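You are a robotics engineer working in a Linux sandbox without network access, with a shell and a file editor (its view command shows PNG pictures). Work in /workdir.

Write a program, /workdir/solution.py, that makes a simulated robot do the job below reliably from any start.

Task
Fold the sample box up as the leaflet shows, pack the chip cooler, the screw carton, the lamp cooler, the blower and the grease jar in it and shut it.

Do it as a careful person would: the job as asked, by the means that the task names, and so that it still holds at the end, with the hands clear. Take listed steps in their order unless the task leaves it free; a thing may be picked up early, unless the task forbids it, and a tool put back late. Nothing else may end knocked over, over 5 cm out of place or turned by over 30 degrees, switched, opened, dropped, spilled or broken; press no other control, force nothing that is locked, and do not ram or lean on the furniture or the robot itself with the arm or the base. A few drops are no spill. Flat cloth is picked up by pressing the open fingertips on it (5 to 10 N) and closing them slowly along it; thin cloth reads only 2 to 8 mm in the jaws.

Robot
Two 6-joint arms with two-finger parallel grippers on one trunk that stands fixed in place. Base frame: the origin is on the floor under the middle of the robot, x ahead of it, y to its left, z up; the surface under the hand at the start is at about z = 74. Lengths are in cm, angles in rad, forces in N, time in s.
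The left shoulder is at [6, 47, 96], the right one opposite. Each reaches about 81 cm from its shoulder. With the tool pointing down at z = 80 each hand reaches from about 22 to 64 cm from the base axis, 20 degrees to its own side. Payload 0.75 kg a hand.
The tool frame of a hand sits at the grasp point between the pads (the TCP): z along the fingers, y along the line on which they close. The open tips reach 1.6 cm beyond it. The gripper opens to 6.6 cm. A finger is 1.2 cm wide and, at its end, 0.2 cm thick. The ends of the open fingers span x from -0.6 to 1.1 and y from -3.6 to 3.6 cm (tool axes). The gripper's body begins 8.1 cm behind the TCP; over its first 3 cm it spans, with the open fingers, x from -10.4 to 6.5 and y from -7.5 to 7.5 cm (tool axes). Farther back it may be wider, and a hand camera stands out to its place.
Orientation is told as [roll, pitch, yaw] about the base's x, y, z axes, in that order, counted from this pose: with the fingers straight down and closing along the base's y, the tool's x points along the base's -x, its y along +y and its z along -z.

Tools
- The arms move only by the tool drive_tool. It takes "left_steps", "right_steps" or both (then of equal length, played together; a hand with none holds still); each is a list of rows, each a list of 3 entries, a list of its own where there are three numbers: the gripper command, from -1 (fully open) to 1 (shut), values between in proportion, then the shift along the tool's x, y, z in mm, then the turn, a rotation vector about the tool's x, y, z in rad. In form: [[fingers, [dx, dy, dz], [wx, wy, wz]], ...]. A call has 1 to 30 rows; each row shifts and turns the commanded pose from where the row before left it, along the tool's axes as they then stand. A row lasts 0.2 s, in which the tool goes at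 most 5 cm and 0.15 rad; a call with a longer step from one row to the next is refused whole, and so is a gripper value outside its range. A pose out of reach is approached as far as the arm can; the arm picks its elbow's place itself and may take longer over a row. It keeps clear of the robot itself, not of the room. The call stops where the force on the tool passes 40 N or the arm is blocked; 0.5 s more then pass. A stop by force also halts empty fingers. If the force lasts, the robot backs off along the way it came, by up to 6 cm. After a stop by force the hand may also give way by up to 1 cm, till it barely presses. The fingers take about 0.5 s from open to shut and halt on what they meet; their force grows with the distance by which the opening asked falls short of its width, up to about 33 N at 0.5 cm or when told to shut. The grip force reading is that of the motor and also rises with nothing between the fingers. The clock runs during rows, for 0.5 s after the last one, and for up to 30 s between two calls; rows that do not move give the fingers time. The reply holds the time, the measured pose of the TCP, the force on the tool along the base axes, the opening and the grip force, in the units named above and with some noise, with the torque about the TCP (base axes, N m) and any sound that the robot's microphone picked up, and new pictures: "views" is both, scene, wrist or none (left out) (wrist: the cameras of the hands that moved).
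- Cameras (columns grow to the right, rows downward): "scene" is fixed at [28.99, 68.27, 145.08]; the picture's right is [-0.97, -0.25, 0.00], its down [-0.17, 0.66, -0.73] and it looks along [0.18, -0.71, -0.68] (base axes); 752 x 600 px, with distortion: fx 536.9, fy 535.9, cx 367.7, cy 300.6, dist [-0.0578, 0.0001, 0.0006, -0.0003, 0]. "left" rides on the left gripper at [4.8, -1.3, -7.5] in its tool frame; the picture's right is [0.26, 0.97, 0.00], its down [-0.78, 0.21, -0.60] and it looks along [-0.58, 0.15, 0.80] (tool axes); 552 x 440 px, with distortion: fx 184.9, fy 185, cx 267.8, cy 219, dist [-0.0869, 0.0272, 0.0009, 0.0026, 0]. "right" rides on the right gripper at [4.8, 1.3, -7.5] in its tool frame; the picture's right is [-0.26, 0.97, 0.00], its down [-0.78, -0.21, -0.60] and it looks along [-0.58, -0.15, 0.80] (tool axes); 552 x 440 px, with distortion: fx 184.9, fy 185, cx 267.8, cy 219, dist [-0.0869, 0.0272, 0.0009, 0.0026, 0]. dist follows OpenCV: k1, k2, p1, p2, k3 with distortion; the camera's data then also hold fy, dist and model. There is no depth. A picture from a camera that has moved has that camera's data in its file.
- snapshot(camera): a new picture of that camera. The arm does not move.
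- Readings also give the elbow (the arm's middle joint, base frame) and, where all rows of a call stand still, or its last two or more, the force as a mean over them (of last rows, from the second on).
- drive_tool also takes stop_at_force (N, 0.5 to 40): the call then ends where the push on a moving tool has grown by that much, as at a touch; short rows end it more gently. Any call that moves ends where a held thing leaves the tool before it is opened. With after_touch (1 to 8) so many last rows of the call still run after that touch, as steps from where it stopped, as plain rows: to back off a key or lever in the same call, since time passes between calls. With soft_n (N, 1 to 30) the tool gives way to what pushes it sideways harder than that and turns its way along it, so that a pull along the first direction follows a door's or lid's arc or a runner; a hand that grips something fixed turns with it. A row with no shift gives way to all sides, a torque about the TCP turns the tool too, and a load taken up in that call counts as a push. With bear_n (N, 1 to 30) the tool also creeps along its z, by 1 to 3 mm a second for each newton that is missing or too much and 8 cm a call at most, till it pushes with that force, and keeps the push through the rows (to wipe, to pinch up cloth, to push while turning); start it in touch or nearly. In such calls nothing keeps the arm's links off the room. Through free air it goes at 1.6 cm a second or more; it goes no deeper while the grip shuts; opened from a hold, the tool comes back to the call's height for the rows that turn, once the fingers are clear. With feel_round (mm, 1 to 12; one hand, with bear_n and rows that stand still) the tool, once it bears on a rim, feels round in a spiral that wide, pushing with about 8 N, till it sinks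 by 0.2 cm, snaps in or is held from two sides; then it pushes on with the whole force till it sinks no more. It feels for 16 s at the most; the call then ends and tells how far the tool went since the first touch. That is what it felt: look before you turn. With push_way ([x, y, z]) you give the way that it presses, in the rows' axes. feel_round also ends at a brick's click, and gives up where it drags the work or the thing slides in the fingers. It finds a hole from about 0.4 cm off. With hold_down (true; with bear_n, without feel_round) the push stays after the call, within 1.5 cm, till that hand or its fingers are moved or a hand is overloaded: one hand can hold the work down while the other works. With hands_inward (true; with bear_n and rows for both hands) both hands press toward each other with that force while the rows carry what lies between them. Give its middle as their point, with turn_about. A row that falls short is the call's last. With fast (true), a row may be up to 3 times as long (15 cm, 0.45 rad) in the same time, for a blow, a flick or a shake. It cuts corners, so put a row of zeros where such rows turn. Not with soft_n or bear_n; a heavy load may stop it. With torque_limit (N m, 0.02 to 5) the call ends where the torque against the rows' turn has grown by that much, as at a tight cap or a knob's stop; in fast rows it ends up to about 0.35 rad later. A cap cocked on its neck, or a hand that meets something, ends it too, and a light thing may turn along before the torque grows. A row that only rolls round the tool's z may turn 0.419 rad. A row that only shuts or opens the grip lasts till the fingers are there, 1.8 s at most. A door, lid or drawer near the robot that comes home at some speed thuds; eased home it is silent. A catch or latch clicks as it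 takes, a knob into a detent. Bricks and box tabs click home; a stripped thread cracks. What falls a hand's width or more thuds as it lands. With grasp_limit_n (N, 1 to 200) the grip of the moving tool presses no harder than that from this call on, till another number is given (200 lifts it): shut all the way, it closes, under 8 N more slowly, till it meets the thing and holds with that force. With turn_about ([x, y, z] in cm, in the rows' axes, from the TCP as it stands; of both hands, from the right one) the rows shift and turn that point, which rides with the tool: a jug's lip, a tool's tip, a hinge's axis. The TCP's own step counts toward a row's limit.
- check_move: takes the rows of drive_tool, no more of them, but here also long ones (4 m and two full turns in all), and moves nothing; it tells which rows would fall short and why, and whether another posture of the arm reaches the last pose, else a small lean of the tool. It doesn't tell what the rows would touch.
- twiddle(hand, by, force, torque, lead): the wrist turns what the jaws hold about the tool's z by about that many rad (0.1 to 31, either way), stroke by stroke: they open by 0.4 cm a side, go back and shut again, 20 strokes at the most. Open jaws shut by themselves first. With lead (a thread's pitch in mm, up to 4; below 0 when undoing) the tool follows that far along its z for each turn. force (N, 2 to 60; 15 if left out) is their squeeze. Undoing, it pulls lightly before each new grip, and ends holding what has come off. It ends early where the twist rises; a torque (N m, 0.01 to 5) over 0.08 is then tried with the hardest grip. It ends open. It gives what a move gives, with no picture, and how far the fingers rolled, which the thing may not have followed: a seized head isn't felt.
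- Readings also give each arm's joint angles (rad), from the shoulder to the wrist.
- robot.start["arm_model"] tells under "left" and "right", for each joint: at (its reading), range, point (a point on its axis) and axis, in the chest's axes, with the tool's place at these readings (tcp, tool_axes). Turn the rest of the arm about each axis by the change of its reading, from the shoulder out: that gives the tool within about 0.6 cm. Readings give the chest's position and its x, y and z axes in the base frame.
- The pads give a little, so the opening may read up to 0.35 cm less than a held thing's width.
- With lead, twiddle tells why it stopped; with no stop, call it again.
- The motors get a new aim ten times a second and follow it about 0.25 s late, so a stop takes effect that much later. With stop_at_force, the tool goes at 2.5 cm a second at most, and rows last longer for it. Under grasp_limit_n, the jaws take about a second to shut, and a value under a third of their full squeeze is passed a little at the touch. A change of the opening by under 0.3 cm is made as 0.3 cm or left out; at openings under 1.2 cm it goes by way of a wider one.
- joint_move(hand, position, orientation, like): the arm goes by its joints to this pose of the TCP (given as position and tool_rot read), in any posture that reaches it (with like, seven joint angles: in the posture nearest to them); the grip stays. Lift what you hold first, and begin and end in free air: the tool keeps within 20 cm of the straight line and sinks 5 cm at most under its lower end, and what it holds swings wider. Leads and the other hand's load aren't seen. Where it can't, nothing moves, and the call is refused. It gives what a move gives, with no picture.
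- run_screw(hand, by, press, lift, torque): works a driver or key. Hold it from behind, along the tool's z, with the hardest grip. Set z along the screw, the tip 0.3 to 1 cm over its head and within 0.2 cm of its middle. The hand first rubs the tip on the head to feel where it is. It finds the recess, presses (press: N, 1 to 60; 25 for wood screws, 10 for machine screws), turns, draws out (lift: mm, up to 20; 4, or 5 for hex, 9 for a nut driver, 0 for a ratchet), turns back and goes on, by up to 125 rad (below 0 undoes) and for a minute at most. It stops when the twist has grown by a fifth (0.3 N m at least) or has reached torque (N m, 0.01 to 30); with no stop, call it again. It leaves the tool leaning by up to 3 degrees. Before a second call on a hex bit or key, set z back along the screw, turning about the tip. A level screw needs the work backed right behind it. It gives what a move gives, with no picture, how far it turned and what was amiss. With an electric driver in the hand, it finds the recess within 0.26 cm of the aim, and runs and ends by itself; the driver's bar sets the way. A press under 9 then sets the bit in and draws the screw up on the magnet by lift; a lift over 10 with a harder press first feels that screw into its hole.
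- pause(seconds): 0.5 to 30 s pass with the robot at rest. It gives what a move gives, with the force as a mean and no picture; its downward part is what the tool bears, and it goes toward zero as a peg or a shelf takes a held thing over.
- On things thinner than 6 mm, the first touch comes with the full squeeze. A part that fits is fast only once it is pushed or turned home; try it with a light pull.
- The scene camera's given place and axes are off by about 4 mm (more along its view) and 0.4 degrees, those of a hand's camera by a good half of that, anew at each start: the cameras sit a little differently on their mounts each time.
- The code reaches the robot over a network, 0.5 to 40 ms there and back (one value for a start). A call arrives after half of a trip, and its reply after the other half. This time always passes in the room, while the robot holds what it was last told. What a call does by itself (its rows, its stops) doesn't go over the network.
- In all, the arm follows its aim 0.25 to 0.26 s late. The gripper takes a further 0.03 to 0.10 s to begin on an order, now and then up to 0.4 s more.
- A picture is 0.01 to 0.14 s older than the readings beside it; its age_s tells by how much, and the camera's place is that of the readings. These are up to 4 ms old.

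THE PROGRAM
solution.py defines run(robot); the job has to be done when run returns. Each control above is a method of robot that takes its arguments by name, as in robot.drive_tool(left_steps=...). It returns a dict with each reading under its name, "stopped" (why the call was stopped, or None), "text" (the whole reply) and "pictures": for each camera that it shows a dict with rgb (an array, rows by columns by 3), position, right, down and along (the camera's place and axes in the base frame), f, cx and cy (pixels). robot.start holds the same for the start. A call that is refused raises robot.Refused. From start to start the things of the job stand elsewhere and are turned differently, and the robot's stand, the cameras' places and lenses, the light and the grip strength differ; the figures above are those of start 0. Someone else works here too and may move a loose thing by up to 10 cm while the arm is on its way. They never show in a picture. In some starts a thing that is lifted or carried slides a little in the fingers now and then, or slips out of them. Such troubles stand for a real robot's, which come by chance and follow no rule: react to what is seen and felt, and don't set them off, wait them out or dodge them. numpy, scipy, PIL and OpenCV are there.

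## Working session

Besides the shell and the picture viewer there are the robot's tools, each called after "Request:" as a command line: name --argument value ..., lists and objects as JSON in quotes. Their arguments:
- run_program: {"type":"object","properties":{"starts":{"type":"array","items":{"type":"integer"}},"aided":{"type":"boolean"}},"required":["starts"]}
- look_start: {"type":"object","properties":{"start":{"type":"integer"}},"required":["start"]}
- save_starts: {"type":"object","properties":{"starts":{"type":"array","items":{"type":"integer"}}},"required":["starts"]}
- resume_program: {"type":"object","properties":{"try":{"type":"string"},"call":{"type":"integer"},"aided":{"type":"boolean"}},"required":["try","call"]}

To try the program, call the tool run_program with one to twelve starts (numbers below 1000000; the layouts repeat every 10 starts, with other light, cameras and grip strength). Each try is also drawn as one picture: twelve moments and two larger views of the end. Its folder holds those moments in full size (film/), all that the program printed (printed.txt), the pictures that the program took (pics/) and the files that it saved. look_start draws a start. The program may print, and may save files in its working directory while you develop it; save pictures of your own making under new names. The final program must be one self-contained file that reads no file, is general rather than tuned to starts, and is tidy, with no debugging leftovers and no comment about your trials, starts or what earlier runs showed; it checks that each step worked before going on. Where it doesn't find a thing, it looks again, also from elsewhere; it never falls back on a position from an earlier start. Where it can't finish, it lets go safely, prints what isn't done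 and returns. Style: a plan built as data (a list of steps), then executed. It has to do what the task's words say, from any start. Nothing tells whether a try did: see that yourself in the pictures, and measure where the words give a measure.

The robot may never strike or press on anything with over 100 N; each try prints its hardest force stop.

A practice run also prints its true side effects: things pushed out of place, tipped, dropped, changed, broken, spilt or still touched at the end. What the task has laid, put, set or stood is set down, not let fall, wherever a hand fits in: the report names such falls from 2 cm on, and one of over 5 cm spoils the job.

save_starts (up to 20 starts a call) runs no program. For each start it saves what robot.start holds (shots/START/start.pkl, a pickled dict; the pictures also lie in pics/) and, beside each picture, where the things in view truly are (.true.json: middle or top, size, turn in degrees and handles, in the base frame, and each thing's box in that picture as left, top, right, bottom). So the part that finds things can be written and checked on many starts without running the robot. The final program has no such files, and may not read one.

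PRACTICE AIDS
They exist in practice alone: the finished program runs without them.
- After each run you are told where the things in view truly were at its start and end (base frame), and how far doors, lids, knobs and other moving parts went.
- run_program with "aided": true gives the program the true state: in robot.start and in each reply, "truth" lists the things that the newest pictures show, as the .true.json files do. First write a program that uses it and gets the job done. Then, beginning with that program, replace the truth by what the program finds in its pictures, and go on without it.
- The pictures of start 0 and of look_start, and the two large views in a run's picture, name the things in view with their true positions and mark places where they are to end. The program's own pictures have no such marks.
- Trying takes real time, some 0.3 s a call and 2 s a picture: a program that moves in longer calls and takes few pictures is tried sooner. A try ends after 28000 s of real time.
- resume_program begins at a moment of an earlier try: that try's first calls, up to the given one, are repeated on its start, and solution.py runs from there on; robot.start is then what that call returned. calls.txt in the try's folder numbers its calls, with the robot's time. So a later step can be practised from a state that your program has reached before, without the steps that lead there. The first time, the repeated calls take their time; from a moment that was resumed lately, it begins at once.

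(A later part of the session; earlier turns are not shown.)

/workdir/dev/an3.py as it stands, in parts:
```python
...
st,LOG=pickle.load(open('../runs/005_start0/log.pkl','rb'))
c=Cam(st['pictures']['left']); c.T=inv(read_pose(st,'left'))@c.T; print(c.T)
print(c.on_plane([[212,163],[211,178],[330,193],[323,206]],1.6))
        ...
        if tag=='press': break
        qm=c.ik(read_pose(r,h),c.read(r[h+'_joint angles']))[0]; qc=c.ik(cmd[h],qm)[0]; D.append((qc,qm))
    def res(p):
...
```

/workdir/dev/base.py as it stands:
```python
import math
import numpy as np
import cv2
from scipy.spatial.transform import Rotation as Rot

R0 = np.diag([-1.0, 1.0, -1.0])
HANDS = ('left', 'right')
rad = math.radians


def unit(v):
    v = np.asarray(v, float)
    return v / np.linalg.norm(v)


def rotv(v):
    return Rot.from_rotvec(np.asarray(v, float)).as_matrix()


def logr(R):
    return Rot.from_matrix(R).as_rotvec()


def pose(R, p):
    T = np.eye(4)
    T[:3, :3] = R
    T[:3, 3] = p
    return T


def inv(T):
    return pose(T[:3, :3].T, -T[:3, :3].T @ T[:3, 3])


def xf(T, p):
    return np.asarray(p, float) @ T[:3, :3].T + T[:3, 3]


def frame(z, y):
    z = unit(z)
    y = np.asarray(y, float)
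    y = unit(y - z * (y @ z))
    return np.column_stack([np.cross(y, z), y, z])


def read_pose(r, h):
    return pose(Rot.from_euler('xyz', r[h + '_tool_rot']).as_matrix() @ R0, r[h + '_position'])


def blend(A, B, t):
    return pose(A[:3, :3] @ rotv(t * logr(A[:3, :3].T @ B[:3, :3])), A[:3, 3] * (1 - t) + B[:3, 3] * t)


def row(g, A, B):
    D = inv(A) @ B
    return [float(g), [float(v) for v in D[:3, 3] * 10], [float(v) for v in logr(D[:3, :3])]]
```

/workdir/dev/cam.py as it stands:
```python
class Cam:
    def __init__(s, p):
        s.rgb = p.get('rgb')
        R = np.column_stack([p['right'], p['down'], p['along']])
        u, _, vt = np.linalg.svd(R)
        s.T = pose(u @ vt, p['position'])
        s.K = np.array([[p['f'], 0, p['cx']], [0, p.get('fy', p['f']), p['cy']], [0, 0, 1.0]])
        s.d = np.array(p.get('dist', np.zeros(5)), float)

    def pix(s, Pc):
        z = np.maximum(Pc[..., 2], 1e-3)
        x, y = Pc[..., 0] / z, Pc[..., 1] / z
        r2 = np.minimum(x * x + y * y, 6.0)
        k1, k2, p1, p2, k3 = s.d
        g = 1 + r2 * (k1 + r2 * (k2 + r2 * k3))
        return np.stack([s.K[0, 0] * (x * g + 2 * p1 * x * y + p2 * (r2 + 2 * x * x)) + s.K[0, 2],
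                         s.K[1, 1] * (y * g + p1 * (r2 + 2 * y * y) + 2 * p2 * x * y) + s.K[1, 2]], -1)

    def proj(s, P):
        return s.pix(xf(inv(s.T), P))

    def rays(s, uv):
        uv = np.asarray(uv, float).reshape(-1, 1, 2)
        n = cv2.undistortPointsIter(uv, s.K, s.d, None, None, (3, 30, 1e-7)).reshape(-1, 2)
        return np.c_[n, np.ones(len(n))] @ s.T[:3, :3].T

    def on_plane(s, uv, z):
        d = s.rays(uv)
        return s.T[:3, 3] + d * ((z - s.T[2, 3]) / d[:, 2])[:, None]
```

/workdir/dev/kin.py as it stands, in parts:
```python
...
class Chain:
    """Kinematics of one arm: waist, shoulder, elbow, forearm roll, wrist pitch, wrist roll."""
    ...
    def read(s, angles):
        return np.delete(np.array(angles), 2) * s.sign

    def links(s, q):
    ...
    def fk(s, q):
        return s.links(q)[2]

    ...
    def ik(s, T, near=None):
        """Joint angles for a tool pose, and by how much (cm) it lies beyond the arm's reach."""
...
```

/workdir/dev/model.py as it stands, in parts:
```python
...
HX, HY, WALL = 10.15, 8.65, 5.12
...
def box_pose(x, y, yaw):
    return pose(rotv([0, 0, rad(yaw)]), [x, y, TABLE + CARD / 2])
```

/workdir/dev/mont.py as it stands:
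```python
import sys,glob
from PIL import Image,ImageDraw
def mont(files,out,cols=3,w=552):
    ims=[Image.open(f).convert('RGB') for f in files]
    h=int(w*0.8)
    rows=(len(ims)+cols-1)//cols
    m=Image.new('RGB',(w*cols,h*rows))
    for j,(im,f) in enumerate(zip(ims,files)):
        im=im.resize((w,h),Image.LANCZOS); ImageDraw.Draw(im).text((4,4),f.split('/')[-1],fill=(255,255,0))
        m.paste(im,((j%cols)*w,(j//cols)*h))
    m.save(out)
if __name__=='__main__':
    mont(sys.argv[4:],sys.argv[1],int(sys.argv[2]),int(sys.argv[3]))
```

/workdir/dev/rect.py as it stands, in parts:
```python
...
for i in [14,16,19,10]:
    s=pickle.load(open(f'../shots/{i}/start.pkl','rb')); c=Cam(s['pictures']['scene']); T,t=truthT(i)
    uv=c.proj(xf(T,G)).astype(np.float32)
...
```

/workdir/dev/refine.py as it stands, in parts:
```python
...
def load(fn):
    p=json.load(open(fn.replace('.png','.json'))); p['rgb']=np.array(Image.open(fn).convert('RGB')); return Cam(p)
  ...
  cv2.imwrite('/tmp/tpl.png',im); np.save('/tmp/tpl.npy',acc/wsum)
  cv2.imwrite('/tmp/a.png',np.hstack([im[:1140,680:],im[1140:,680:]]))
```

```bash
cd /workdir/dev && cat > top.py <<'E'
for f in ['base','cam','model']: exec(open(f+'.py').read())
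import pickle,json
S=3.6
xs=np.arange(110,10,-1/S); ys=np.arange(65,-60,-1/S)
Y,X=np.meshgrid(ys,xs); G=np.stack([X,Y,X*0+74],-1)
out=[]
for i in [10,11,12,13,14,15,16,17,18,19]:
    s=pickle.load(open(f'../shots/{i}/start.pkl','rb')); c=Cam(s['pictures']['scene'])
    uv=c.proj(G).astype(np.float32)
    im=cv2.remap(c.rgb,uv[...,0],uv[...,1],cv2.INTER_LINEAR)
    for x in range(20,110,10): cv2.line(im,(0,int((110-x)*S)),(im.shape[1],int((110-x)*S)),(255,0,0),1) if x in(30,60,70) else 0
    for y in (-40,-20,0,20,40): cv2.line(im,(int((65-y)*S),0),(int((65-y)*S),8),(255,0,0),2)
    cv2.putText(im,str(i),(5,30),0,.8,(255,255,0),2)
    out.append(im)
out+=[out[0]*0]*2
cv2.imwrite('/tmp/a.png',np.vstack([np.hstack(out[k:k+4]) for k in (0,4,8)])[...,::-1])
s=pickle.load(open(f'../shots/0/start.pkl','rb')); c=Cam(s['pictures']['scene'])
for z in (80,83.3,86): print(z,c.on_plane([[538,148],[520,590],[719,170]],z).round(1).tolist())
s=pickle.load(open(f'../shots/8/start.pkl','rb')); c=Cam(s['pictures']['scene'])
for z in (80,83.3,86): print(z,c.on_plane([[60,255],[490,582]],z).round(1).tolist())
E
python3 top.py
```

```text
80 [[18.2, -67.3, 80.0], [17.5, 43.2, 80.0], [-27.0, -68.6, 80.0]]
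83.3 [[18.8, -60.5, 83.3], [18.1, 44.5, 83.3], [-24.1, -61.6, 83.3]]
86 [[19.2, -54.8, 86.0], [18.6, 45.5, 86.0], [-21.8, -55.9, 86.0]]
80 [[19.0, 45.0, 80.0], [19.5, -41.0, 80.0]]
83.3 [[18.1, 41.5, 83.3], [18.6, -41.0, 83.3]]
86 [[17.3, 38.6, 86.0], [17.8, -41.0, 86.0]]
```

View /tmp/a.png

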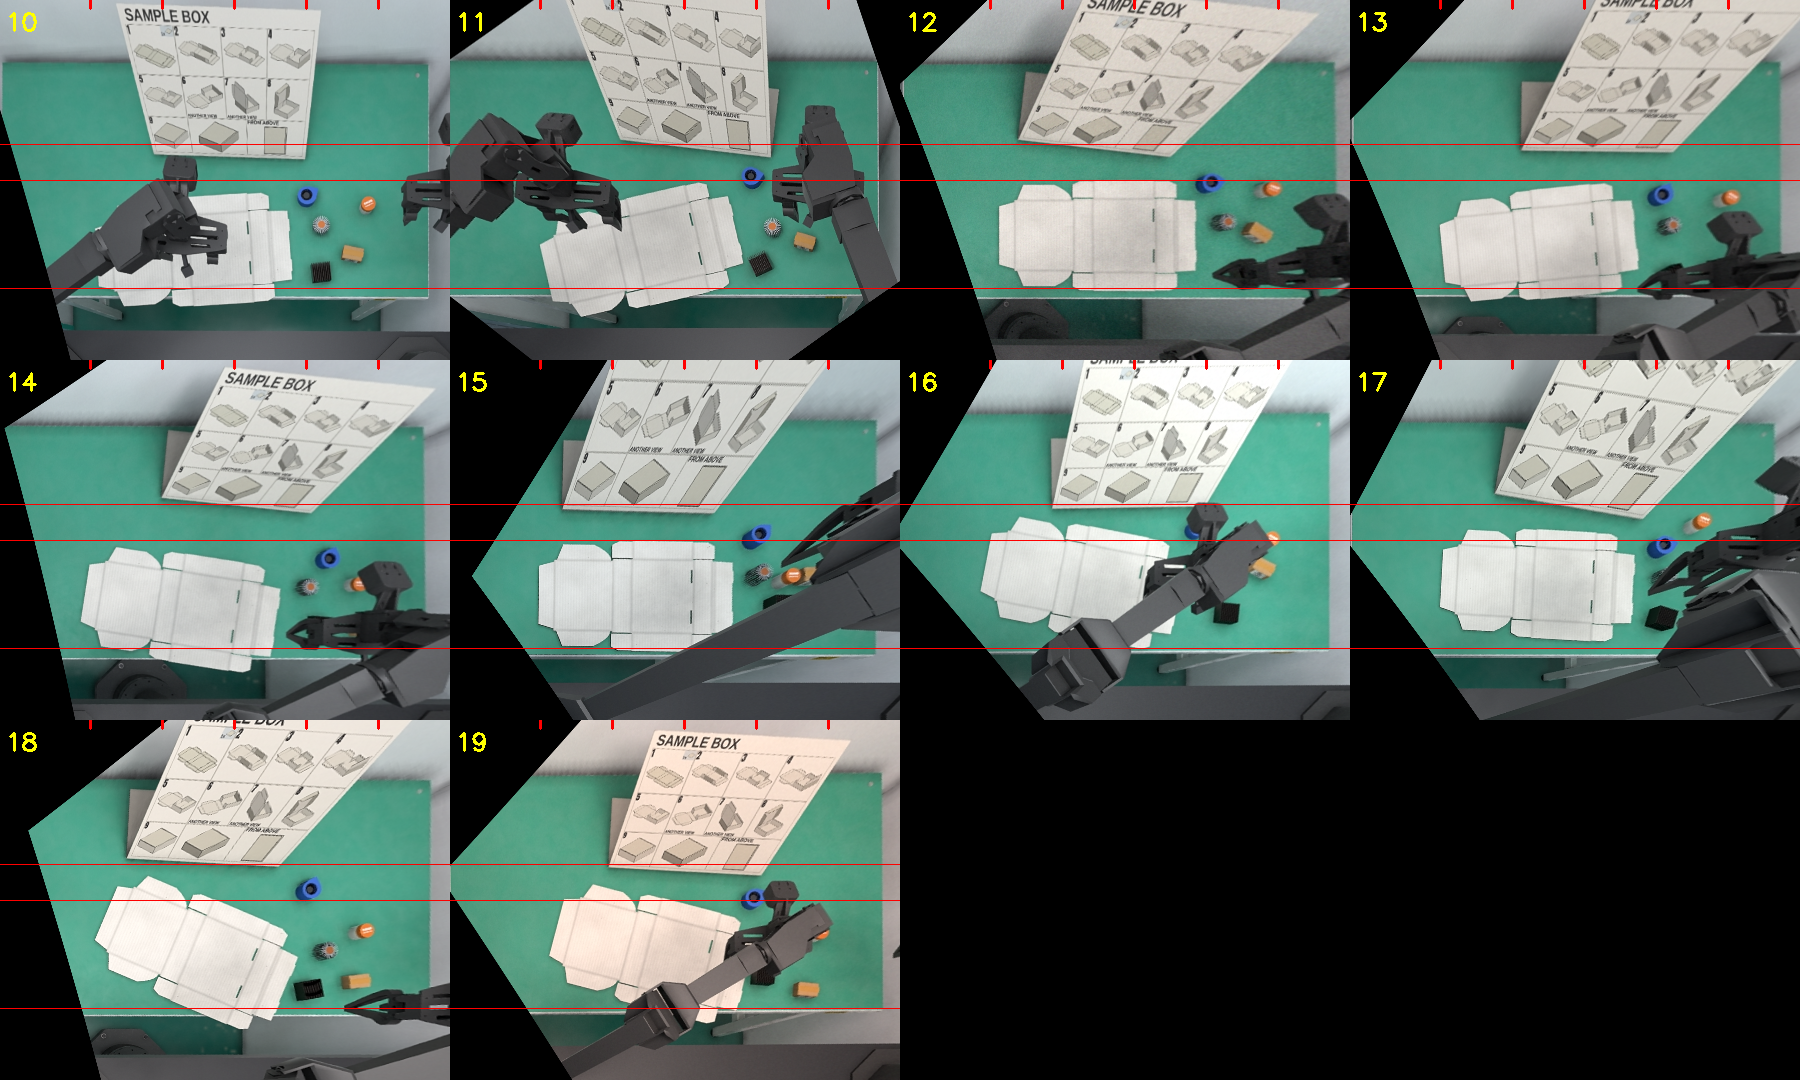

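```bash
cd /workdir/dev && cat > arm.py <<'E'
TIP = np.array([0.45, 0.0, 1.6])
OPEN = 6.6


class Arm:
    """One arm: follows paths given for its true pose, allowing for sag, friction and calibration."""
    SAG = np.array([0, 5.1, 2.4, 2.4, 2.8, 0]) * 1e-3
    DRAG = np.array([2.7, 6.8, 2.5, 4.0, 3.5, 3.0]) * 1e-3
    LOAD_DRAG = np.array([0, 2.7, 2.8, 0, 2.0, 0]) * 1e-3

    def __init__(s, start, hand):
        s.hand, s.chain = hand, Chain(start, hand)
        s.side = 1 if s.chain.S[1] > 0 else -1
        s.offsets, s.shift = np.zeros(6), np.zeros(3)
        s.width = OPEN
        s.bias = np.zeros((2, 6))
        s.update(start)
        s.cmd, s.q_aim, s.way = s.read.copy(), s.q.copy(), np.zeros(6)

    def update(s, r):
        s.read = read_pose(r, s.hand)
        s.q = s.chain.ik(s.read, s.chain.read(r[s.hand + '_joint angles']))[0]
        s.gap, s.force = r[s.hand + '_grip_width'], np.array(r[s.hand + '_force'])

    def true(s, q):
        T = s.chain.fk(q + s.offsets)
        T[:3, 3] += s.shift
        return T

    def joints(s, T, near):
        q, over = s.chain.ik(pose(T[:3, :3], T[:3, 3] - s.shift), near)
        return q - s.offsets, over

    @property
    def now(s):
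        return s.true(s.q)

    @property
    def aim(s):
        return s.true(s.q_aim)

    def weight(s, q):
        E, W, T, A = s.chain.links(q)
        u, f, z = (E - s.chain.S) / s.chain.L[0], (W - E) / s.chain.L[1], T[:3, 2] - 0.4 * T[:3, 0]
        arms = np.array([z, 3.7 * u + 2.1 * f + z, 2.1 * f + z, z, z, z])
        return np.sum(A * np.cross(arms, [0, 0, -1.0]), 1)

    def lag(s, q, way):
        g = s.weight(q)
        learnt = s.bias[0] * (1 + way) / 2 + s.bias[1] * (1 - way) / 2
        return s.SAG * g - way * (s.DRAG + s.LOAD_DRAG * np.abs(g)) + learnt

    def rows(s, poses, widths):
        out, at = [], s.q_aim
        for T, w in zip(poses, widths):
            q, _ = s.joints(T, s.q_aim)
            moved = np.abs(q - at) > 0.0015
            s.way = np.where(moved, np.sign(q - at), s.way)
            at = np.where(moved, q, at)
            C = s.chain.fk(q - s.lag(q, s.way))
            out.append((1 - 2 * w / OPEN, C))
            s.q_aim, s.width = q, w
        return out

    def learn(s):
        miss = np.clip(s.q - s.q_aim, -0.012, 0.012)
        s.bias[0] += 0.15 * miss * (s.way > 0) * [1, 1, 1, 0, 1, 0]
        s.bias[1] += 0.15 * miss * (s.way < 0) * [1, 1, 1, 0, 1, 0]


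def span(A, B, speed):
    """Rows needed from A to B at this speed (cm a row)."""
    D = inv(A) @ B
    return max(np.linalg.norm(D[:3, 3]) / speed, np.linalg.norm(logr(D[:3, :3])) / min(0.11, 0.08 * speed))


class Rig:
    def __init__(s, robot):
        s.robot, s.last = robot, robot.start
        s.arms = {h: Arm(robot.start, h) for h in HANDS}
        s.left, s.right = s.arms['left'], s.arms['right']
        s.sounds = []

    def move(s, paths, speed=2.0, width=None, free=False, views=None, rest=0, **options):
        """Takes one or both hands through their lists of poses (of equal length) together."""
        paths = {a: [a.aim] + list(p if isinstance(p, list) else [p]) for a, p in paths.items()}
        dense = {a: [] for a in paths}
        for k in range(len(next(iter(paths.values()))) - 1):
            n = max(1, math.ceil(max(span(p[k], p[k + 1], speed) for p in paths.values()) - 1e-6))
            for a, p in paths.items():
                dense[a] += [blend(p[k], p[k + 1], (i + 1) / n) for i in range(n)]
        goals = {}
        for a, P in dense.items():
            w = width.get(a, a.width) if isinstance(width, dict) else a.width if width is None else width
            w = np.interp(np.linspace(0, 1, len(P)), np.linspace(0, 1, np.size(w)), np.atleast_1d(w))
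            goals[a] = a.rows(P + P[-1:] * rest, list(w) + [w[-1]] * rest)
        steps, ends = {a: [] for a in goals}, {a: [a.cmd] for a in goals}
        for k in range(len(next(iter(goals.values())))):
            D = [inv(ends[a][-1]) @ g[k][1] for a, g in goals.items()]
            n = max(1, math.ceil(max(max(np.linalg.norm(d[:3, 3]) / 4.9, np.linalg.norm(logr(d[:3, :3])) / 0.147) for d in D)))
            for a, g in goals.items():
                A = ends[a][-1]
                for i in range(n):
                    B = blend(A, g[k][1], (i + 1) / n)
                    steps[a].append(row(g[k][0], ends[a][-1], B))
                    ends[a].append(B)
        total = len(next(iter(steps.values())))
        for i in range(0, total, 30):
            call = {a.hand + '_steps': rows[i:i + 30] for a, rows in steps.items()}
            if views and i + 30 >= total:
                call['views'] = views
            r = s.take(s.robot.drive_tool(**call, **options))
            if r['stopped']:
                for a in paths:
                    a.cmd, a.q_aim, a.way = a.read.copy(), a.q.copy(), np.zeros(6)
                return r
            for a in paths:
                a.cmd = ends[a][min(i + 30, total)]
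        if free:
            for a in paths:
                a.learn()
        return r

    def take(s, r):
        s.last = r
        for a in s.arms.values():
            a.update(r)
        s.sounds += [line for line in r['text'].split('\n') if 'sound' in line]
        return r


def hand_axes(z, y, arm, at):
    """Tool axes with the fingers along z, closing along y or -y, whichever the wrist takes more easily."""
    options = [frame(z, y), frame(z, -np.asarray(y, float))]
    return min(options, key=lambda R: abs(arm.chain.ik(pose(R, at))[0][5]))


def tip_pose(R, p, tip=TIP):
    return pose(R, np.asarray(p, float) - R @ tip)


def lean(az, tilt):
    az, tilt = rad(az), rad(tilt)
    return np.array([math.sin(tilt) * math.cos(az), math.sin(tilt) * math.sin(az), -math.cos(tilt)])
E
cat > dbg.py <<'E'
import pickle
LOG=[]
def truth(r,keys=None):
    t={x['name'].replace('sample box ','').replace(' ','_'):x for x in r.get('truth',[])}
    b=t.get('sample_box')
    s=(f"box{b['centre']} yaw{b['yaw']} tilt{b['tilt']} " if b else '')+' '.join(f"{k}={v['now']:.0f}" for k,v in t.items() if 'now' in v and (abs(v['now'])>.6 or (keys and k in keys)))
    return s
def rep(rig,tag,a=None):
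    r=rig.last; s=f"{tag} t={r['time_s']} "
    for a in ([a] if a else rig.arms.values()):
        s+=f"{a.hand[0]}:err{np.round(a.now[:3,3]-a.aim[:3,3],2)} F{np.round(a.force)} w{a.gap} "
    print(s,truth(r),r['stopped'] or '',rig.sounds or ''); rig.sounds=[]
    LOG.append((tag,r,{h:(a.now,a.aim) for h,a in rig.arms.items()}))
def save(): pickle.dump(LOG,open('log.pkl','wb'))
E
cat > e3.py <<'E'
def run(robot):
    rig=Rig(robot); L,R=rig.left,rig.right
    L.shift=np.array([.3,.55,-.15]); R.shift=np.array([.55,-.25,0])
    B=box_pose(41.3,3.5,4); Rb=B[:3,:3]
    def P(a,p,z,y,tip=TIP):
        w=xf(B,p); return tip_pose(hand_axes(Rb@z,Rb@np.array(y,float),a,w),w,tip)
    hold=lambda z:P(R,[-1,-5,z],lean(60,30),[1,-.5,0])
    rig.move({L:P(L,[-10,14,15],lean(-80,30),[1,0,0]),R:hold(12)},width=0,free=True); rep(rig,'up')
    rig.move({R:hold(1.5)},free=True); rep(rig,'over',R)
    rig.move({R:hold(-.6)},speed=.5,views='both'); rep(rig,'hold',R)
    # far side by friction
    zf=lean(-90,40); f=lambda x,z:P(L,[x,5,z],zf,[1,0,0],np.array([0,0,1.6]))
    rig.move({L:f(16.5,10)},free=True);rig.move({L:f(16.5,1.5)},free=True,views='both'); rep(rig,'over',L)
    rig.move({L:f(16.5,.2)},speed=.4,views='both'); rep(rig,'down',L)
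    rig.move({L:f(15.1,.2)},speed=.4,views='both'); rep(rig,'push',L)
    for a,rr in [(10,4.9),(20,4.7),(40,4.5),(65,4.3),(90,4.2)]:
        rig.move({L:f(HX+rr*np.cos(rad(a))+.3*np.sin(rad(a)),.2+rr*np.sin(rad(a)))},speed=.4,views='both'); rep(rig,f'a{a}',L)
    rig.move({L:f(16,4.5)},speed=.8,views='both'); rep(rig,'rel',L)
    rig.move({L:f(8,3.8)},speed=.8,views='both'); rep(rig,'120',L)
    rig.move({L:f(16,4.5)},speed=.8,views='both'); rep(rig,'rel',L)
    rig.move({L:[f(8,3.8),f(6.5,2.2)]},speed=.8,views='both'); rep(rig,'150',L)
    rig.move({L:[f(8,3.8),f(16,4.5)]},speed=.8,views='both'); rep(rig,'rel',L)
    for i in range(3):
        rig.take(robot.pause(seconds=10)); rep(rig,'wait',L)
    save()
E
cat base.py kin.py cam.py model.py arm.py dbg.py e3.py > ../solution.py
```

```text
(no output)
```

Request:
run_program --starts '[0]' --aided true

```text
start 0: the program ran to its end; ended at 117 s after 28 calls; force stops 0; side effects: sample box is still touched; picture: runs/006_start0/film.png
truly, at the start (base frame, cm): sample box middle [41.3, 3.5, 74.1], turned 4.0 degrees; chip cooler middle [34.8, -24.4, 75.2], turned -83.0 degrees; sample box inside top [41.3, 3.7, 74.3], turned 4.0 degrees; screw carton middle [39.9, -33.1, 75.1], turned -101.0 degrees; lamp cooler middle [47.6, -24.3, 75.2], turned -84.0 degrees; blower middle [55.8, -20.5, 75.0], turned -103.0 degrees; grease jar middle [53.2, -37.1, 75.4], turned -64.0 degrees; sample box left side middle [28.6, 2.6, 74.1], turned to 0.0 degrees (shut 90.0, open 0.0); sample box front wall middle [42.1, -7.7, 74.1], turned to -0.0 degrees (shut 90.0, open 0.0); sample box left front ear middle [29.4, -8.6, 74.1], turned to -0.0 degrees (shut 90.0, open 0.0); sample box back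 wall middle [40.6, 14.7, 74.1], turned to -0.0 degrees (shut 90.0, open 0.0); sample box left back ear middle [27.9, 13.8, 74.1], turned to 0.0 degrees (shut 90.0, open 0.0); sample box wall top middle [42.3, -10.6, 74.1], turned to -0.0 degrees (shut 90.0, open 0.0); sample box inner wall middle [42.5, -13.4, 74.1], turned to -0.0 degrees (shut 90.0, open 0.0); sample box right side middle [54.0, 4.4, 74.1], turned to 0.0 degrees (shut 90.0, open 0.0); sample box right front ear middle [54.8, -6.9, 74.1], turned to -0.0 degrees (shut 90.0, open 0.0)
truly, at the end (base frame, cm): sample box middle [41.4, 3.6, 74.1], turned 4.0 degrees; chip cooler middle [34.8, -24.4, 75.2], turned -83.0 degrees; sample box inside top [41.4, 3.8, 74.3], turned 4.0 degrees; screw carton middle [39.9, -33.1, 75.1], turned -101.0 degrees; lamp cooler middle [47.6, -24.3, 75.2], turned -84.0 degrees; blower middle [55.8, -20.5, 75.0], turned -103.0 degrees; grease jar middle [53.2, -37.1, 75.4], turned -64.0 degrees; sample box front wall middle [42.2, -7.6, 74.1], turned to 0.0 degrees (shut 90.0, open 0.0); sample box back wall middle [40.6, 14.8, 74.1], turned to 0.0 degrees (shut 90.0, open 0.0); sample box wall top middle [42.4, -10.5, 74.1], turned to -0.0 degrees (shut 90.0, open 0.0); sample box right lid wing middle [51.5, 26.6, 74.2], turned to 0.0 degrees (shut 90.0, open 0.0); sample box inner wall middle [42.6, -13.3, 74.1], turned to 0.0 degrees (shut 90.0, open 0.0); sample box right side middle [54.1, 4.5, 74.1], turned to 0.0 degrees (shut 90.0, open 0.0); sample box left side middle [28.7, 2.7, 74.1], turned to 0.0 degrees (shut 90.0, open 0.0); sample box lid middle [39.9, 25.5, 74.1], turned to -0.0 degrees (shut 90.0, open 0.0); sample box left front ear middle [29.5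, -8.5, 74.1], turned to 0.0 degrees (shut 90.0, open 0.0)
truly, parts that move: sample box left side turns from 90 (shut) to 0 (open) degrees: 0 at the start, 0 to 0 on the way, 0 at the end; sample box front wall turns from 90 (shut) to 0 (open) degrees: -0 at the start, -0 to -0 on the way, 0 at the end; sample box left front ear turns from 90 (shut) to 0 (open) degrees: -0 at the start, -0 to -0 on the way, 0 at the end; sample box back wall turns from 90 (shut) to 0 (open) degrees: -0 at the start, -0 to -0 on the way, 0 at the end; sample box left back ear turns from 90 (shut) to 0 (open) degrees: 0 at the start, 0 to 0 on the way, 0 at the end; sample box wall top turns from 90 (shut) to 0 (open) degrees: -0 at the start, -0 to -0 on the way, -0 at the end; sample box inner wall turns from 90 (shut) to 0 (open) degrees: -0 at the start, -0 to -0 on the way, 0 at the end; sample box right side turns from 90 (shut) to 0 (open) degrees: 0 at the start, 0 to 0 on the way, 0 at the end
up t=4.8 l:err[ 0.07 -0.26  0.9 ] F[ 9. -9. -0.] w0.0 r:err[ 0.32 -0.08  0.69] F[ -9. -12.   1.] w0.0  box[41.3, 3.5, 74.1] yaw4.0 tilt0   
over t=6.5 r:err[0.32 0.08 0.51] F[3. 3. 4.] w0.0  box[41.3, 3.5, 74.1] yaw4.0 tilt0   
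hold t=8.0 r:err[0.57 0.39 1.16] F[-10. -12.  11.] w0.0  box[41.3, 3.5, 74.1] yaw4.0 tilt0   
over t=13.1 l:err[ 0.33 -0.31  1.37] F[-16.   8.   5.] w0.0  box[41.3, 3.5, 74.1] yaw4.0 tilt0   
down t=14.5 l:err[ 0.41 -0.28  1.24] F[-16.   7.   6.] w0.0  box[41.3, 3.5, 74.1] yaw4.0 tilt0   
push t=15.8 l:err[ 0.35 -0.39  1.23] F[21. -9. -8.] w0.0  box[41.3, 3.5, 74.1] yaw4.0 tilt0   
a10 t=16.9 l:err[ 0.28 -0.36  1.26] F[ 19. -10.  -8.] w0.0  box[41.3, 3.5, 74.1] yaw4.0 tilt0   
a20 t=18.1 l:err[ 0.32 -0.36  1.19] F[19. -8. -7.] w0.0  box[41.3, 3.5, 74.1] yaw4.0 tilt0   
a40 t=19.4 l:err[ 0.21 -0.39  1.39] F[20. -8. -8.] w0.0  box[41.3, 3.5, 74.1] yaw4.0 tilt0   
a65 t=41.3 l:err[ 0.08 -0.39  1.03] F[11. -5. -7.] w0.0  box[41.4, 3.5, 74.1] yaw4.0 tilt0   
a90 t=42.8 l:err[ 0.16 -0.39  0.99] F[ 17. -10.  -5.] w0.0  box[41.4, 3.5, 74.1] yaw4.0 tilt0   
rel t=49.1 l:err[-2.88 -0.5   0.81] F[ 8. -4.  2.] w0.0  box[41.4, 3.6, 74.1] yaw4.0 tilt0   
120 t=51.0 l:err[2.5  1.55 0.36] F[16. -8. -8.] w0.0  box[41.4, 3.6, 74.1] yaw4.0 tilt0   
rel t=62.0 l:err[-6.75  5.89 -4.01] F[ 4. -2.  4.] w0.0  box[41.4, 3.6, 74.1] yaw4.0 tilt0   
150 t=73.7 l:err[ 1.87 -1.66  2.06] F[11. -6. -4.] w0.0  box[41.4, 3.6, 74.1] yaw4.0 tilt0   
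rel t=85.3 l:err[-6.83  5.83 -3.91] F[ 4. -1.  3.] w0.0  box[41.4, 3.6, 74.1] yaw4.0 tilt0   
wait t=95.8 l:err[-7.    5.98 -4.21] F[-0. -0.  2.] w0.0  box[41.4, 3.6, 74.1] yaw4.0 tilt0   
wait t=106.3 l:err[-7.05  6.03 -4.37] F[-2.  0.  2.] w0.0  box[41.4, 3.6, 74.1] yaw4.0 tilt0   
wait t=116.8 l:err[-7.07  6.05 -4.44] F[-1.  0.  1.] w0.0  box[41.4, 3.6, 74.1] yaw4.0 tilt0
```

```bash
cd /workdir/dev && python3 - <<'E'
s=open('arm.py').read()
s=s.replace('''    def take(s, r):''','''    def settle(s, a):
        """Pins down the commanded pose, which the readings only trail."""
        e = Rot.from_matrix(a.read[:3, :3] @ R0).as_euler('xyz')
        a.cmd = a.read.copy()
        s.take(s.robot.joint_move(hand=a.hand, position=[float(v) for v in a.cmd[:3, 3]], orientation=[float(v) for v in e]))
        a.q_aim, a.way = a.q.copy(), np.zeros(6)

    def take(s, r):''')
open('arm.py','w').write(s)
s=open('e3.py').read()
s=s.replace("return tip_pose(hand_axes(Rb@z,Rb@np.array(y,float),a,w),w,tip)","return tip_pose(Rb@frame(z,y),w,tip)").replace("lean(60,30),[1,-.5,0]","lean(60,30),[-1,.5,0]")
s=s.replace("    B=box_pose","    rig.settle(L); rig.settle(R)\n    B=box_pose")
open('e3.py','w').write(s)
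E
cat base.py kin.py cam.py model.py arm.py dbg.py e3.py > ../solution.py
```

```text
(no output)
```

Request:
run_program --starts '[0]' --aided true

```text
start 0: the program ran to its end; ended at 70 s after 22 calls; force stops 0; side effects: sample box is still touched; picture: runs/007_start0/film.png
truly, at the start (base frame, cm): sample box middle [41.3, 3.5, 74.1], turned 4.0 degrees; chip cooler middle [34.8, -24.4, 75.2], turned -83.0 degrees; sample box inside top [41.3, 3.7, 74.3], turned 4.0 degrees; screw carton middle [39.9, -33.1, 75.1], turned -101.0 degrees; lamp cooler middle [47.6, -24.3, 75.2], turned -84.0 degrees; blower middle [55.8, -20.5, 75.0], turned -103.0 degrees; grease jar middle [53.2, -37.1, 75.4], turned -64.0 degrees; sample box left side middle [28.6, 2.6, 74.1], turned to 0.0 degrees (shut 90.0, open 0.0); sample box front wall middle [42.1, -7.7, 74.1], turned to -0.0 degrees (shut 90.0, open 0.0); sample box left front ear middle [29.4, -8.6, 74.1], turned to -0.0 degrees (shut 90.0, open 0.0); sample box back wall middle [40.6, 14.7, 74.1], turned to -0.0 degrees (shut 90.0, open 0.0); sample box left back ear middle [27.9, 13.8, 74.1], turned to 0.0 degrees (shut 90.0, open 0.0); sample box wall top middle [42.3, -10.6, 74.1], turned to -0.0 degrees (shut 90.0, open 0.0); sample box inner wall middle [42.5, -13.4, 74.1], turned to -0.0 degrees (shut 90.0, open 0.0); sample box right side middle [54.0, 4.4, 74.1], turned to 0.0 degrees (shut 90.0, open 0.0); sample box right front ear middle [54.8, -6.9, 74.1], turned to -0.0 degrees (shut 90.0, open 0.0)
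truly, at the end (base frame, cm): sample box middle [41.3, 3.7, 74.1], turned 5.0 degrees; chip cooler middle [34.8, -24.4, 75.2], turned -83.0 degrees; sample box inside top [41.2, 3.9, 74.3], turned 5.0 degrees; screw carton middle [39.9, -33.1, 75.1], turned -101.0 degrees; lamp cooler middle [47.6, -24.3, 75.2], turned -84.0 degrees; blower middle [55.8, -20.5, 75.0], turned -103.0 degrees; grease jar middle [53.2, -37.1, 75.4], turned -64.0 degrees; sample box front wall middle [42.2, -7.5, 74.2], turned to 0.0 degrees (shut 90.0, open 0.0); sample box right side middle [53.9, 4.8, 74.2], turned to 1.3 degrees (shut 90.0, open 0.0); sample box right back ear middle [52.9, 15.9, 74.2], turned to 0.0 degrees (shut 90.0, open 0.0); sample box wall top middle [42.5, -10.4, 74.2], turned to -0.0 degrees (shut 90.0, open 0.0); sample box inner wall middle [42.7, -13.2, 74.2], turned to -0.0 degrees (shut 90.0, open 0.0); sample box left side middle [28.6, 2.6, 74.2], turned to 0.0 degrees (shut 90.0, open 0.0); sample box left front ear middle [29.6, -8.6, 74.2], turned to 0.0 degrees (shut 90.0, open 0.0); sample box right front ear middle [54.9, -6.4, 74.2], turned to 0.0 degrees (shut 90.0, open 0.0); sample box back wall middle [40.3, 14.9, 74.1], turned to 0.0 degrees (shut 90.0, open 0.0)
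truly, parts that move: sample box left side turns from 90 (shut) to 0 (open) degrees: 0 at the start, 0 to 0 on the way, 0 at the end; sample box front wall turns from 90 (shut) to 0 (open) degrees: -0 at the start, -0 to -0 on the way, 0 at the end; sample box left front ear turns from 90 (shut) to 0 (open) degrees: -0 at the start, -0 to -0 on the way, 0 at the end; sample box back wall turns from 90 (shut) to 0 (open) degrees: -0 at the start, -0 to -0 on the way, 0 at the end; sample box left back ear turns from 90 (shut) to 0 (open) degrees: 0 at the start, 0 to 0 on the way, 0 at the end; sample box wall top turns from 90 (shut) to 0 (open) degrees: -0 at the start, -0 to -0 on the way, -0 at the end; sample box inner wall turns from 90 (shut) to 0 (open) degrees: -0 at the start, -0 to -0 on the way, -0 at the end; sample box right side turns from 90 (shut) to 0 (open) degrees: 0 at the start, 0 to 1.3 on the way, 1.3 at the end
up t=6.3 l:err[-0.02 -0.05 -0.09] F[  9. -10.  -2.] w0.0 r:err[ 0.11 -0.18 -0.08] F[-10. -13.   2.] w0.0  box[41.3, 3.5, 74.1] yaw4.0 tilt0   
over t=8.0 r:err[-0.1  -0.   -0.02] F[3. 4. 4.] w0.0  box[41.3, 3.5, 74.1] yaw4.0 tilt0   
hold t=9.6 r:err[0.3  0.52 1.16] F[-10. -13.  15.] w0.0  box[41.4, 3.5, 74.1] yaw4.0 tilt0   
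over t=14.6 l:err[0.06 0.13 0.01] F[-17.   7.   6.] w0.0  box[41.4, 3.6, 74.1] yaw4.0 tilt0   
down t=15.9 l:err[0.12 0.09 0.28] F[-16.   8.   8.] w0.0  box[41.4, 3.6, 74.1] yaw4.0 tilt0   
push t=17.3 l:err[0.71 0.47 0.39] F[24. -9. -9.] w0.0  box[41.3, 3.6, 74.1] yaw5.0 tilt0 right_side=1  
a10 t=18.4 l:err[-0.05  0.04 -0.12] F[18. -9. -9.] w0.0  box[41.2, 3.7, 74.1] yaw5.0 tilt0 right_side=1  
a20 t=19.5 l:err[-0.07  0.12 -0.07] F[20. -9. -8.] w0.0  box[41.2, 3.7, 74.1] yaw5.0 tilt0 right_side=1  
a40 t=20.9 l:err[-0.06  0.03 -0.07] F[19. -8. -7.] w0.0  box[41.2, 3.7, 74.1] yaw5.0 tilt0 right_side=1  
a65 t=22.4 l:err[-0.02  0.   -0.1 ] F[18. -9. -7.] w0.0  box[41.2, 3.7, 74.1] yaw5.0 tilt0 right_side=1  
a90 t=23.9 l:err[ 0.03  0.03 -0.04] F[16. -9. -6.] w0.0  box[41.2, 3.7, 74.1] yaw5.0 tilt0 right_side=1  
rel t=25.9 l:err[-0.04  0.05 -0.12] F[-20.   9.   3.] w0.0  box[41.2, 3.7, 74.1] yaw5.0 tilt0 right_side=1  
120 t=28.6 l:err[ 0.03  0.12 -0.13] F[15. -8. -7.] w0.0  box[41.2, 3.7, 74.1] yaw5.0 tilt0 right_side=1  
rel t=31.4 l:err[-0.1   0.   -0.12] F[-20.   9.   5.] w0.0  box[41.2, 3.7, 74.1] yaw5.0 tilt0 right_side=1  
150 t=34.8 l:err[-0.13  0.16 -0.15] F[ 4. -2.  3.] w0.0  box[41.2, 3.7, 74.1] yaw5.0 tilt0 right_side=1  
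rel t=38.1 l:err[-0.04  0.13 -0.01] F[-20.   8.   2.] w0.0  box[41.2, 3.7, 74.1] yaw5.0 tilt0 right_side=1  
wait t=48.6 l:err[0.13 0.14 0.01] F[-8.  4.  2.] w0.0  box[41.2, 3.7, 74.1] yaw5.0 tilt0 right_side=1  
wait t=59.1 l:err[ 0.16  0.18 -0.09] F[-5.  2.  3.] w0.0  box[41.3, 3.7, 74.1] yaw5.0 tilt0 right_side=1  
wait t=69.6 l:err[ 0.14  0.21 -0.18] F[-4.  2.  3.] w0.0  box[41.3, 3.7, 74.1] yaw5.0 tilt0 right_side=1
```

```bash
cd /workdir/runs/007_start0/pics; ls | grep png | tr '\n' ' '; python3 /workdir/dev/mont.py /tmp/a.png 3 600 $(ls *_left.png | sed -n 3,6p) $(ls *_scene.png | sed -n 4,5p)
```

```text
000_left.png 000_right.png 000_scene.png 006_right.png 006_scene.png 008_left.png 008_scene.png 009_left.png 009_scene.png 010_left.png 010_scene.png 011_left.png 011_scene.png 012_left.png 012_scene.png 013_left.png 013_scene.png 014_left.png 014_scene.png 015_left.png 015_scene.png 016_left.png 016_scene.png 017_left.png 017_scene.png 018_left.png 018_scene.png 019_left.png 019_scene.png 020_left.png 020_scene.png 
```

View /tmp/a.png

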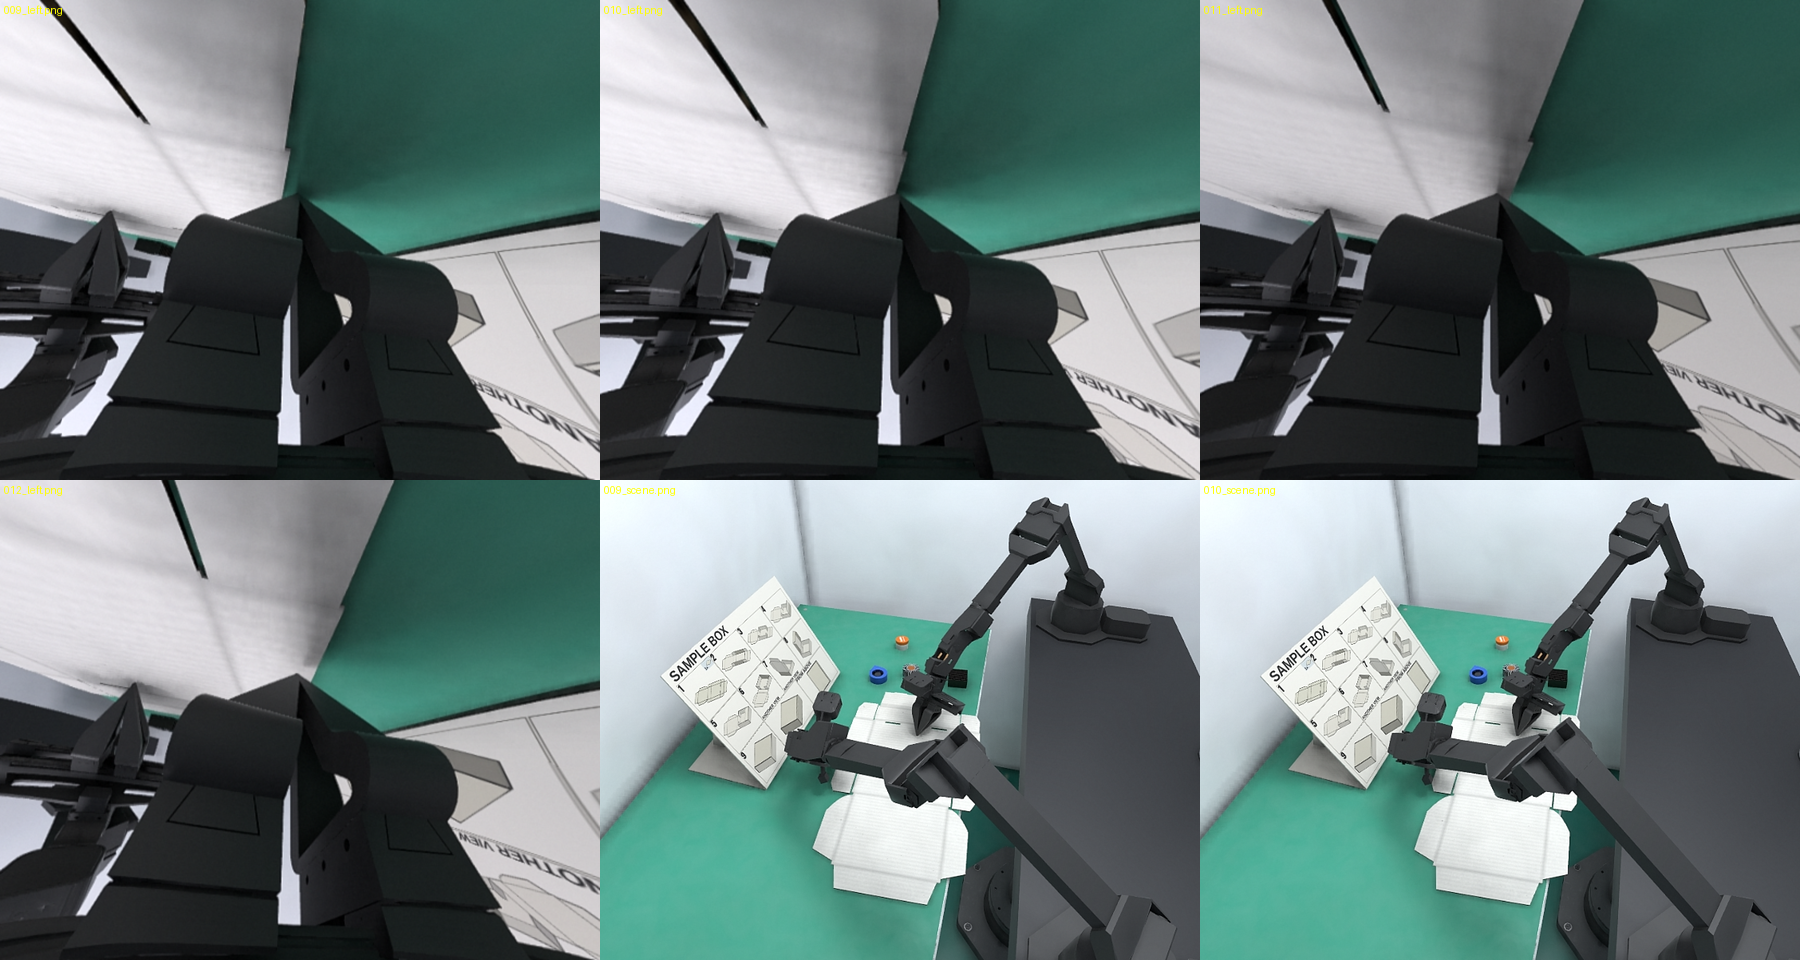

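```bash
cd /workdir/dev && cat > e4.py <<'E'
def run(robot):
    rig=Rig(robot); L,R=rig.left,rig.right
    rig.settle(L); rig.settle(R)
    L.shift=np.array([.3,.55,-.3]); R.shift=np.array([.55,-.25,-.3])
    B=box_pose(41.3,3.5,4); Rb=B[:3,:3]
    def P(a,p,z,y,tip=TIP):
        w=xf(B,p); return tip_pose(Rb@frame(z,y),w,tip)
    hold=lambda z,y=-2:P(R,[-1,y,z],lean(70,35),[-1,.36,0])
    rig.move({L:P(L,[-10,14,15],lean(-80,30),[1,0,0]),R:hold(12)},width=0,free=True)
    rig.move({R:hold(1.5)},free=True)
    rig.move({R:hold(-.6)},speed=.5); rep(rig,'hold',R)
    zf=unit(lean(-90,25)+[.3,0,0]); f=lambda x,z:P(L,[x,4,z],zf,[1,0,0],np.array([.45,0,1.6]))
    rig.move({L:[f(-16.5,10),f(-16.5,-1.5)]},free=True); rep(rig,'down',L)
    rig.move({L:f(-14.2,-1.2)},speed=.5,views='both'); rep(rig,'under',L)
    def arc(a,r=4.0): return f(-HX-r*np.cos(rad(a))-.4*np.sin(rad(a)),r*np.sin(rad(a))-.4*np.cos(rad(a)))
    last=0
    for a in (20,45,90,120,150):
        rig.move({L:[arc(b) for b in np.arange(last,a+1,5)]},speed=.6,views='both'); rep(rig,f'a{a}',L)
        last=max(0,a-60)
        rig.move({L:[arc(b) for b in np.arange(a,last-1,-10)]},speed=.8,views='both'); rep(rig,f'rel',L)
    rig.move({L:[arc(b) for b in np.arange(last,40,-10)]},speed=.8,views='both'); rep(rig,f'rel',L)
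    for i in range(2):
        rig.take(robot.pause(seconds=15)); rep(rig,'wait',L)
    # far side with the pad
    zf=lean(-90,30); g=lambda x,z:P(L,[x,2,z],zf,[1,0,-.3],np.array([.9,3.3,1.6]))
    rig.move({L:f(-15,12)});
    rig.move({L:g(16.5,12)},width=OPEN,free=True);rig.move({L:g(16.2,1.5)},free=True); rep(rig,'over',L)
    rig.move({L:g(16.2,0)},speed=.4,views='both'); rep(rig,'down',L)
    rig.move({L:g(14.9,0)},speed=.4,views='both'); rep(rig,'push',L)
    for x,z in [(14.8,.3),(14.7,.6),(14.5,1.0),(14.1,1.6),(13.5,2.2)]:
        rig.move({L:g(x,z)},speed=.4,views='both'); rep(rig,f'z{z}',L)
    save()
E
cat base.py kin.py cam.py model.py arm.py dbg.py e4.py > ../solution.py
```

```text
(no output)
```

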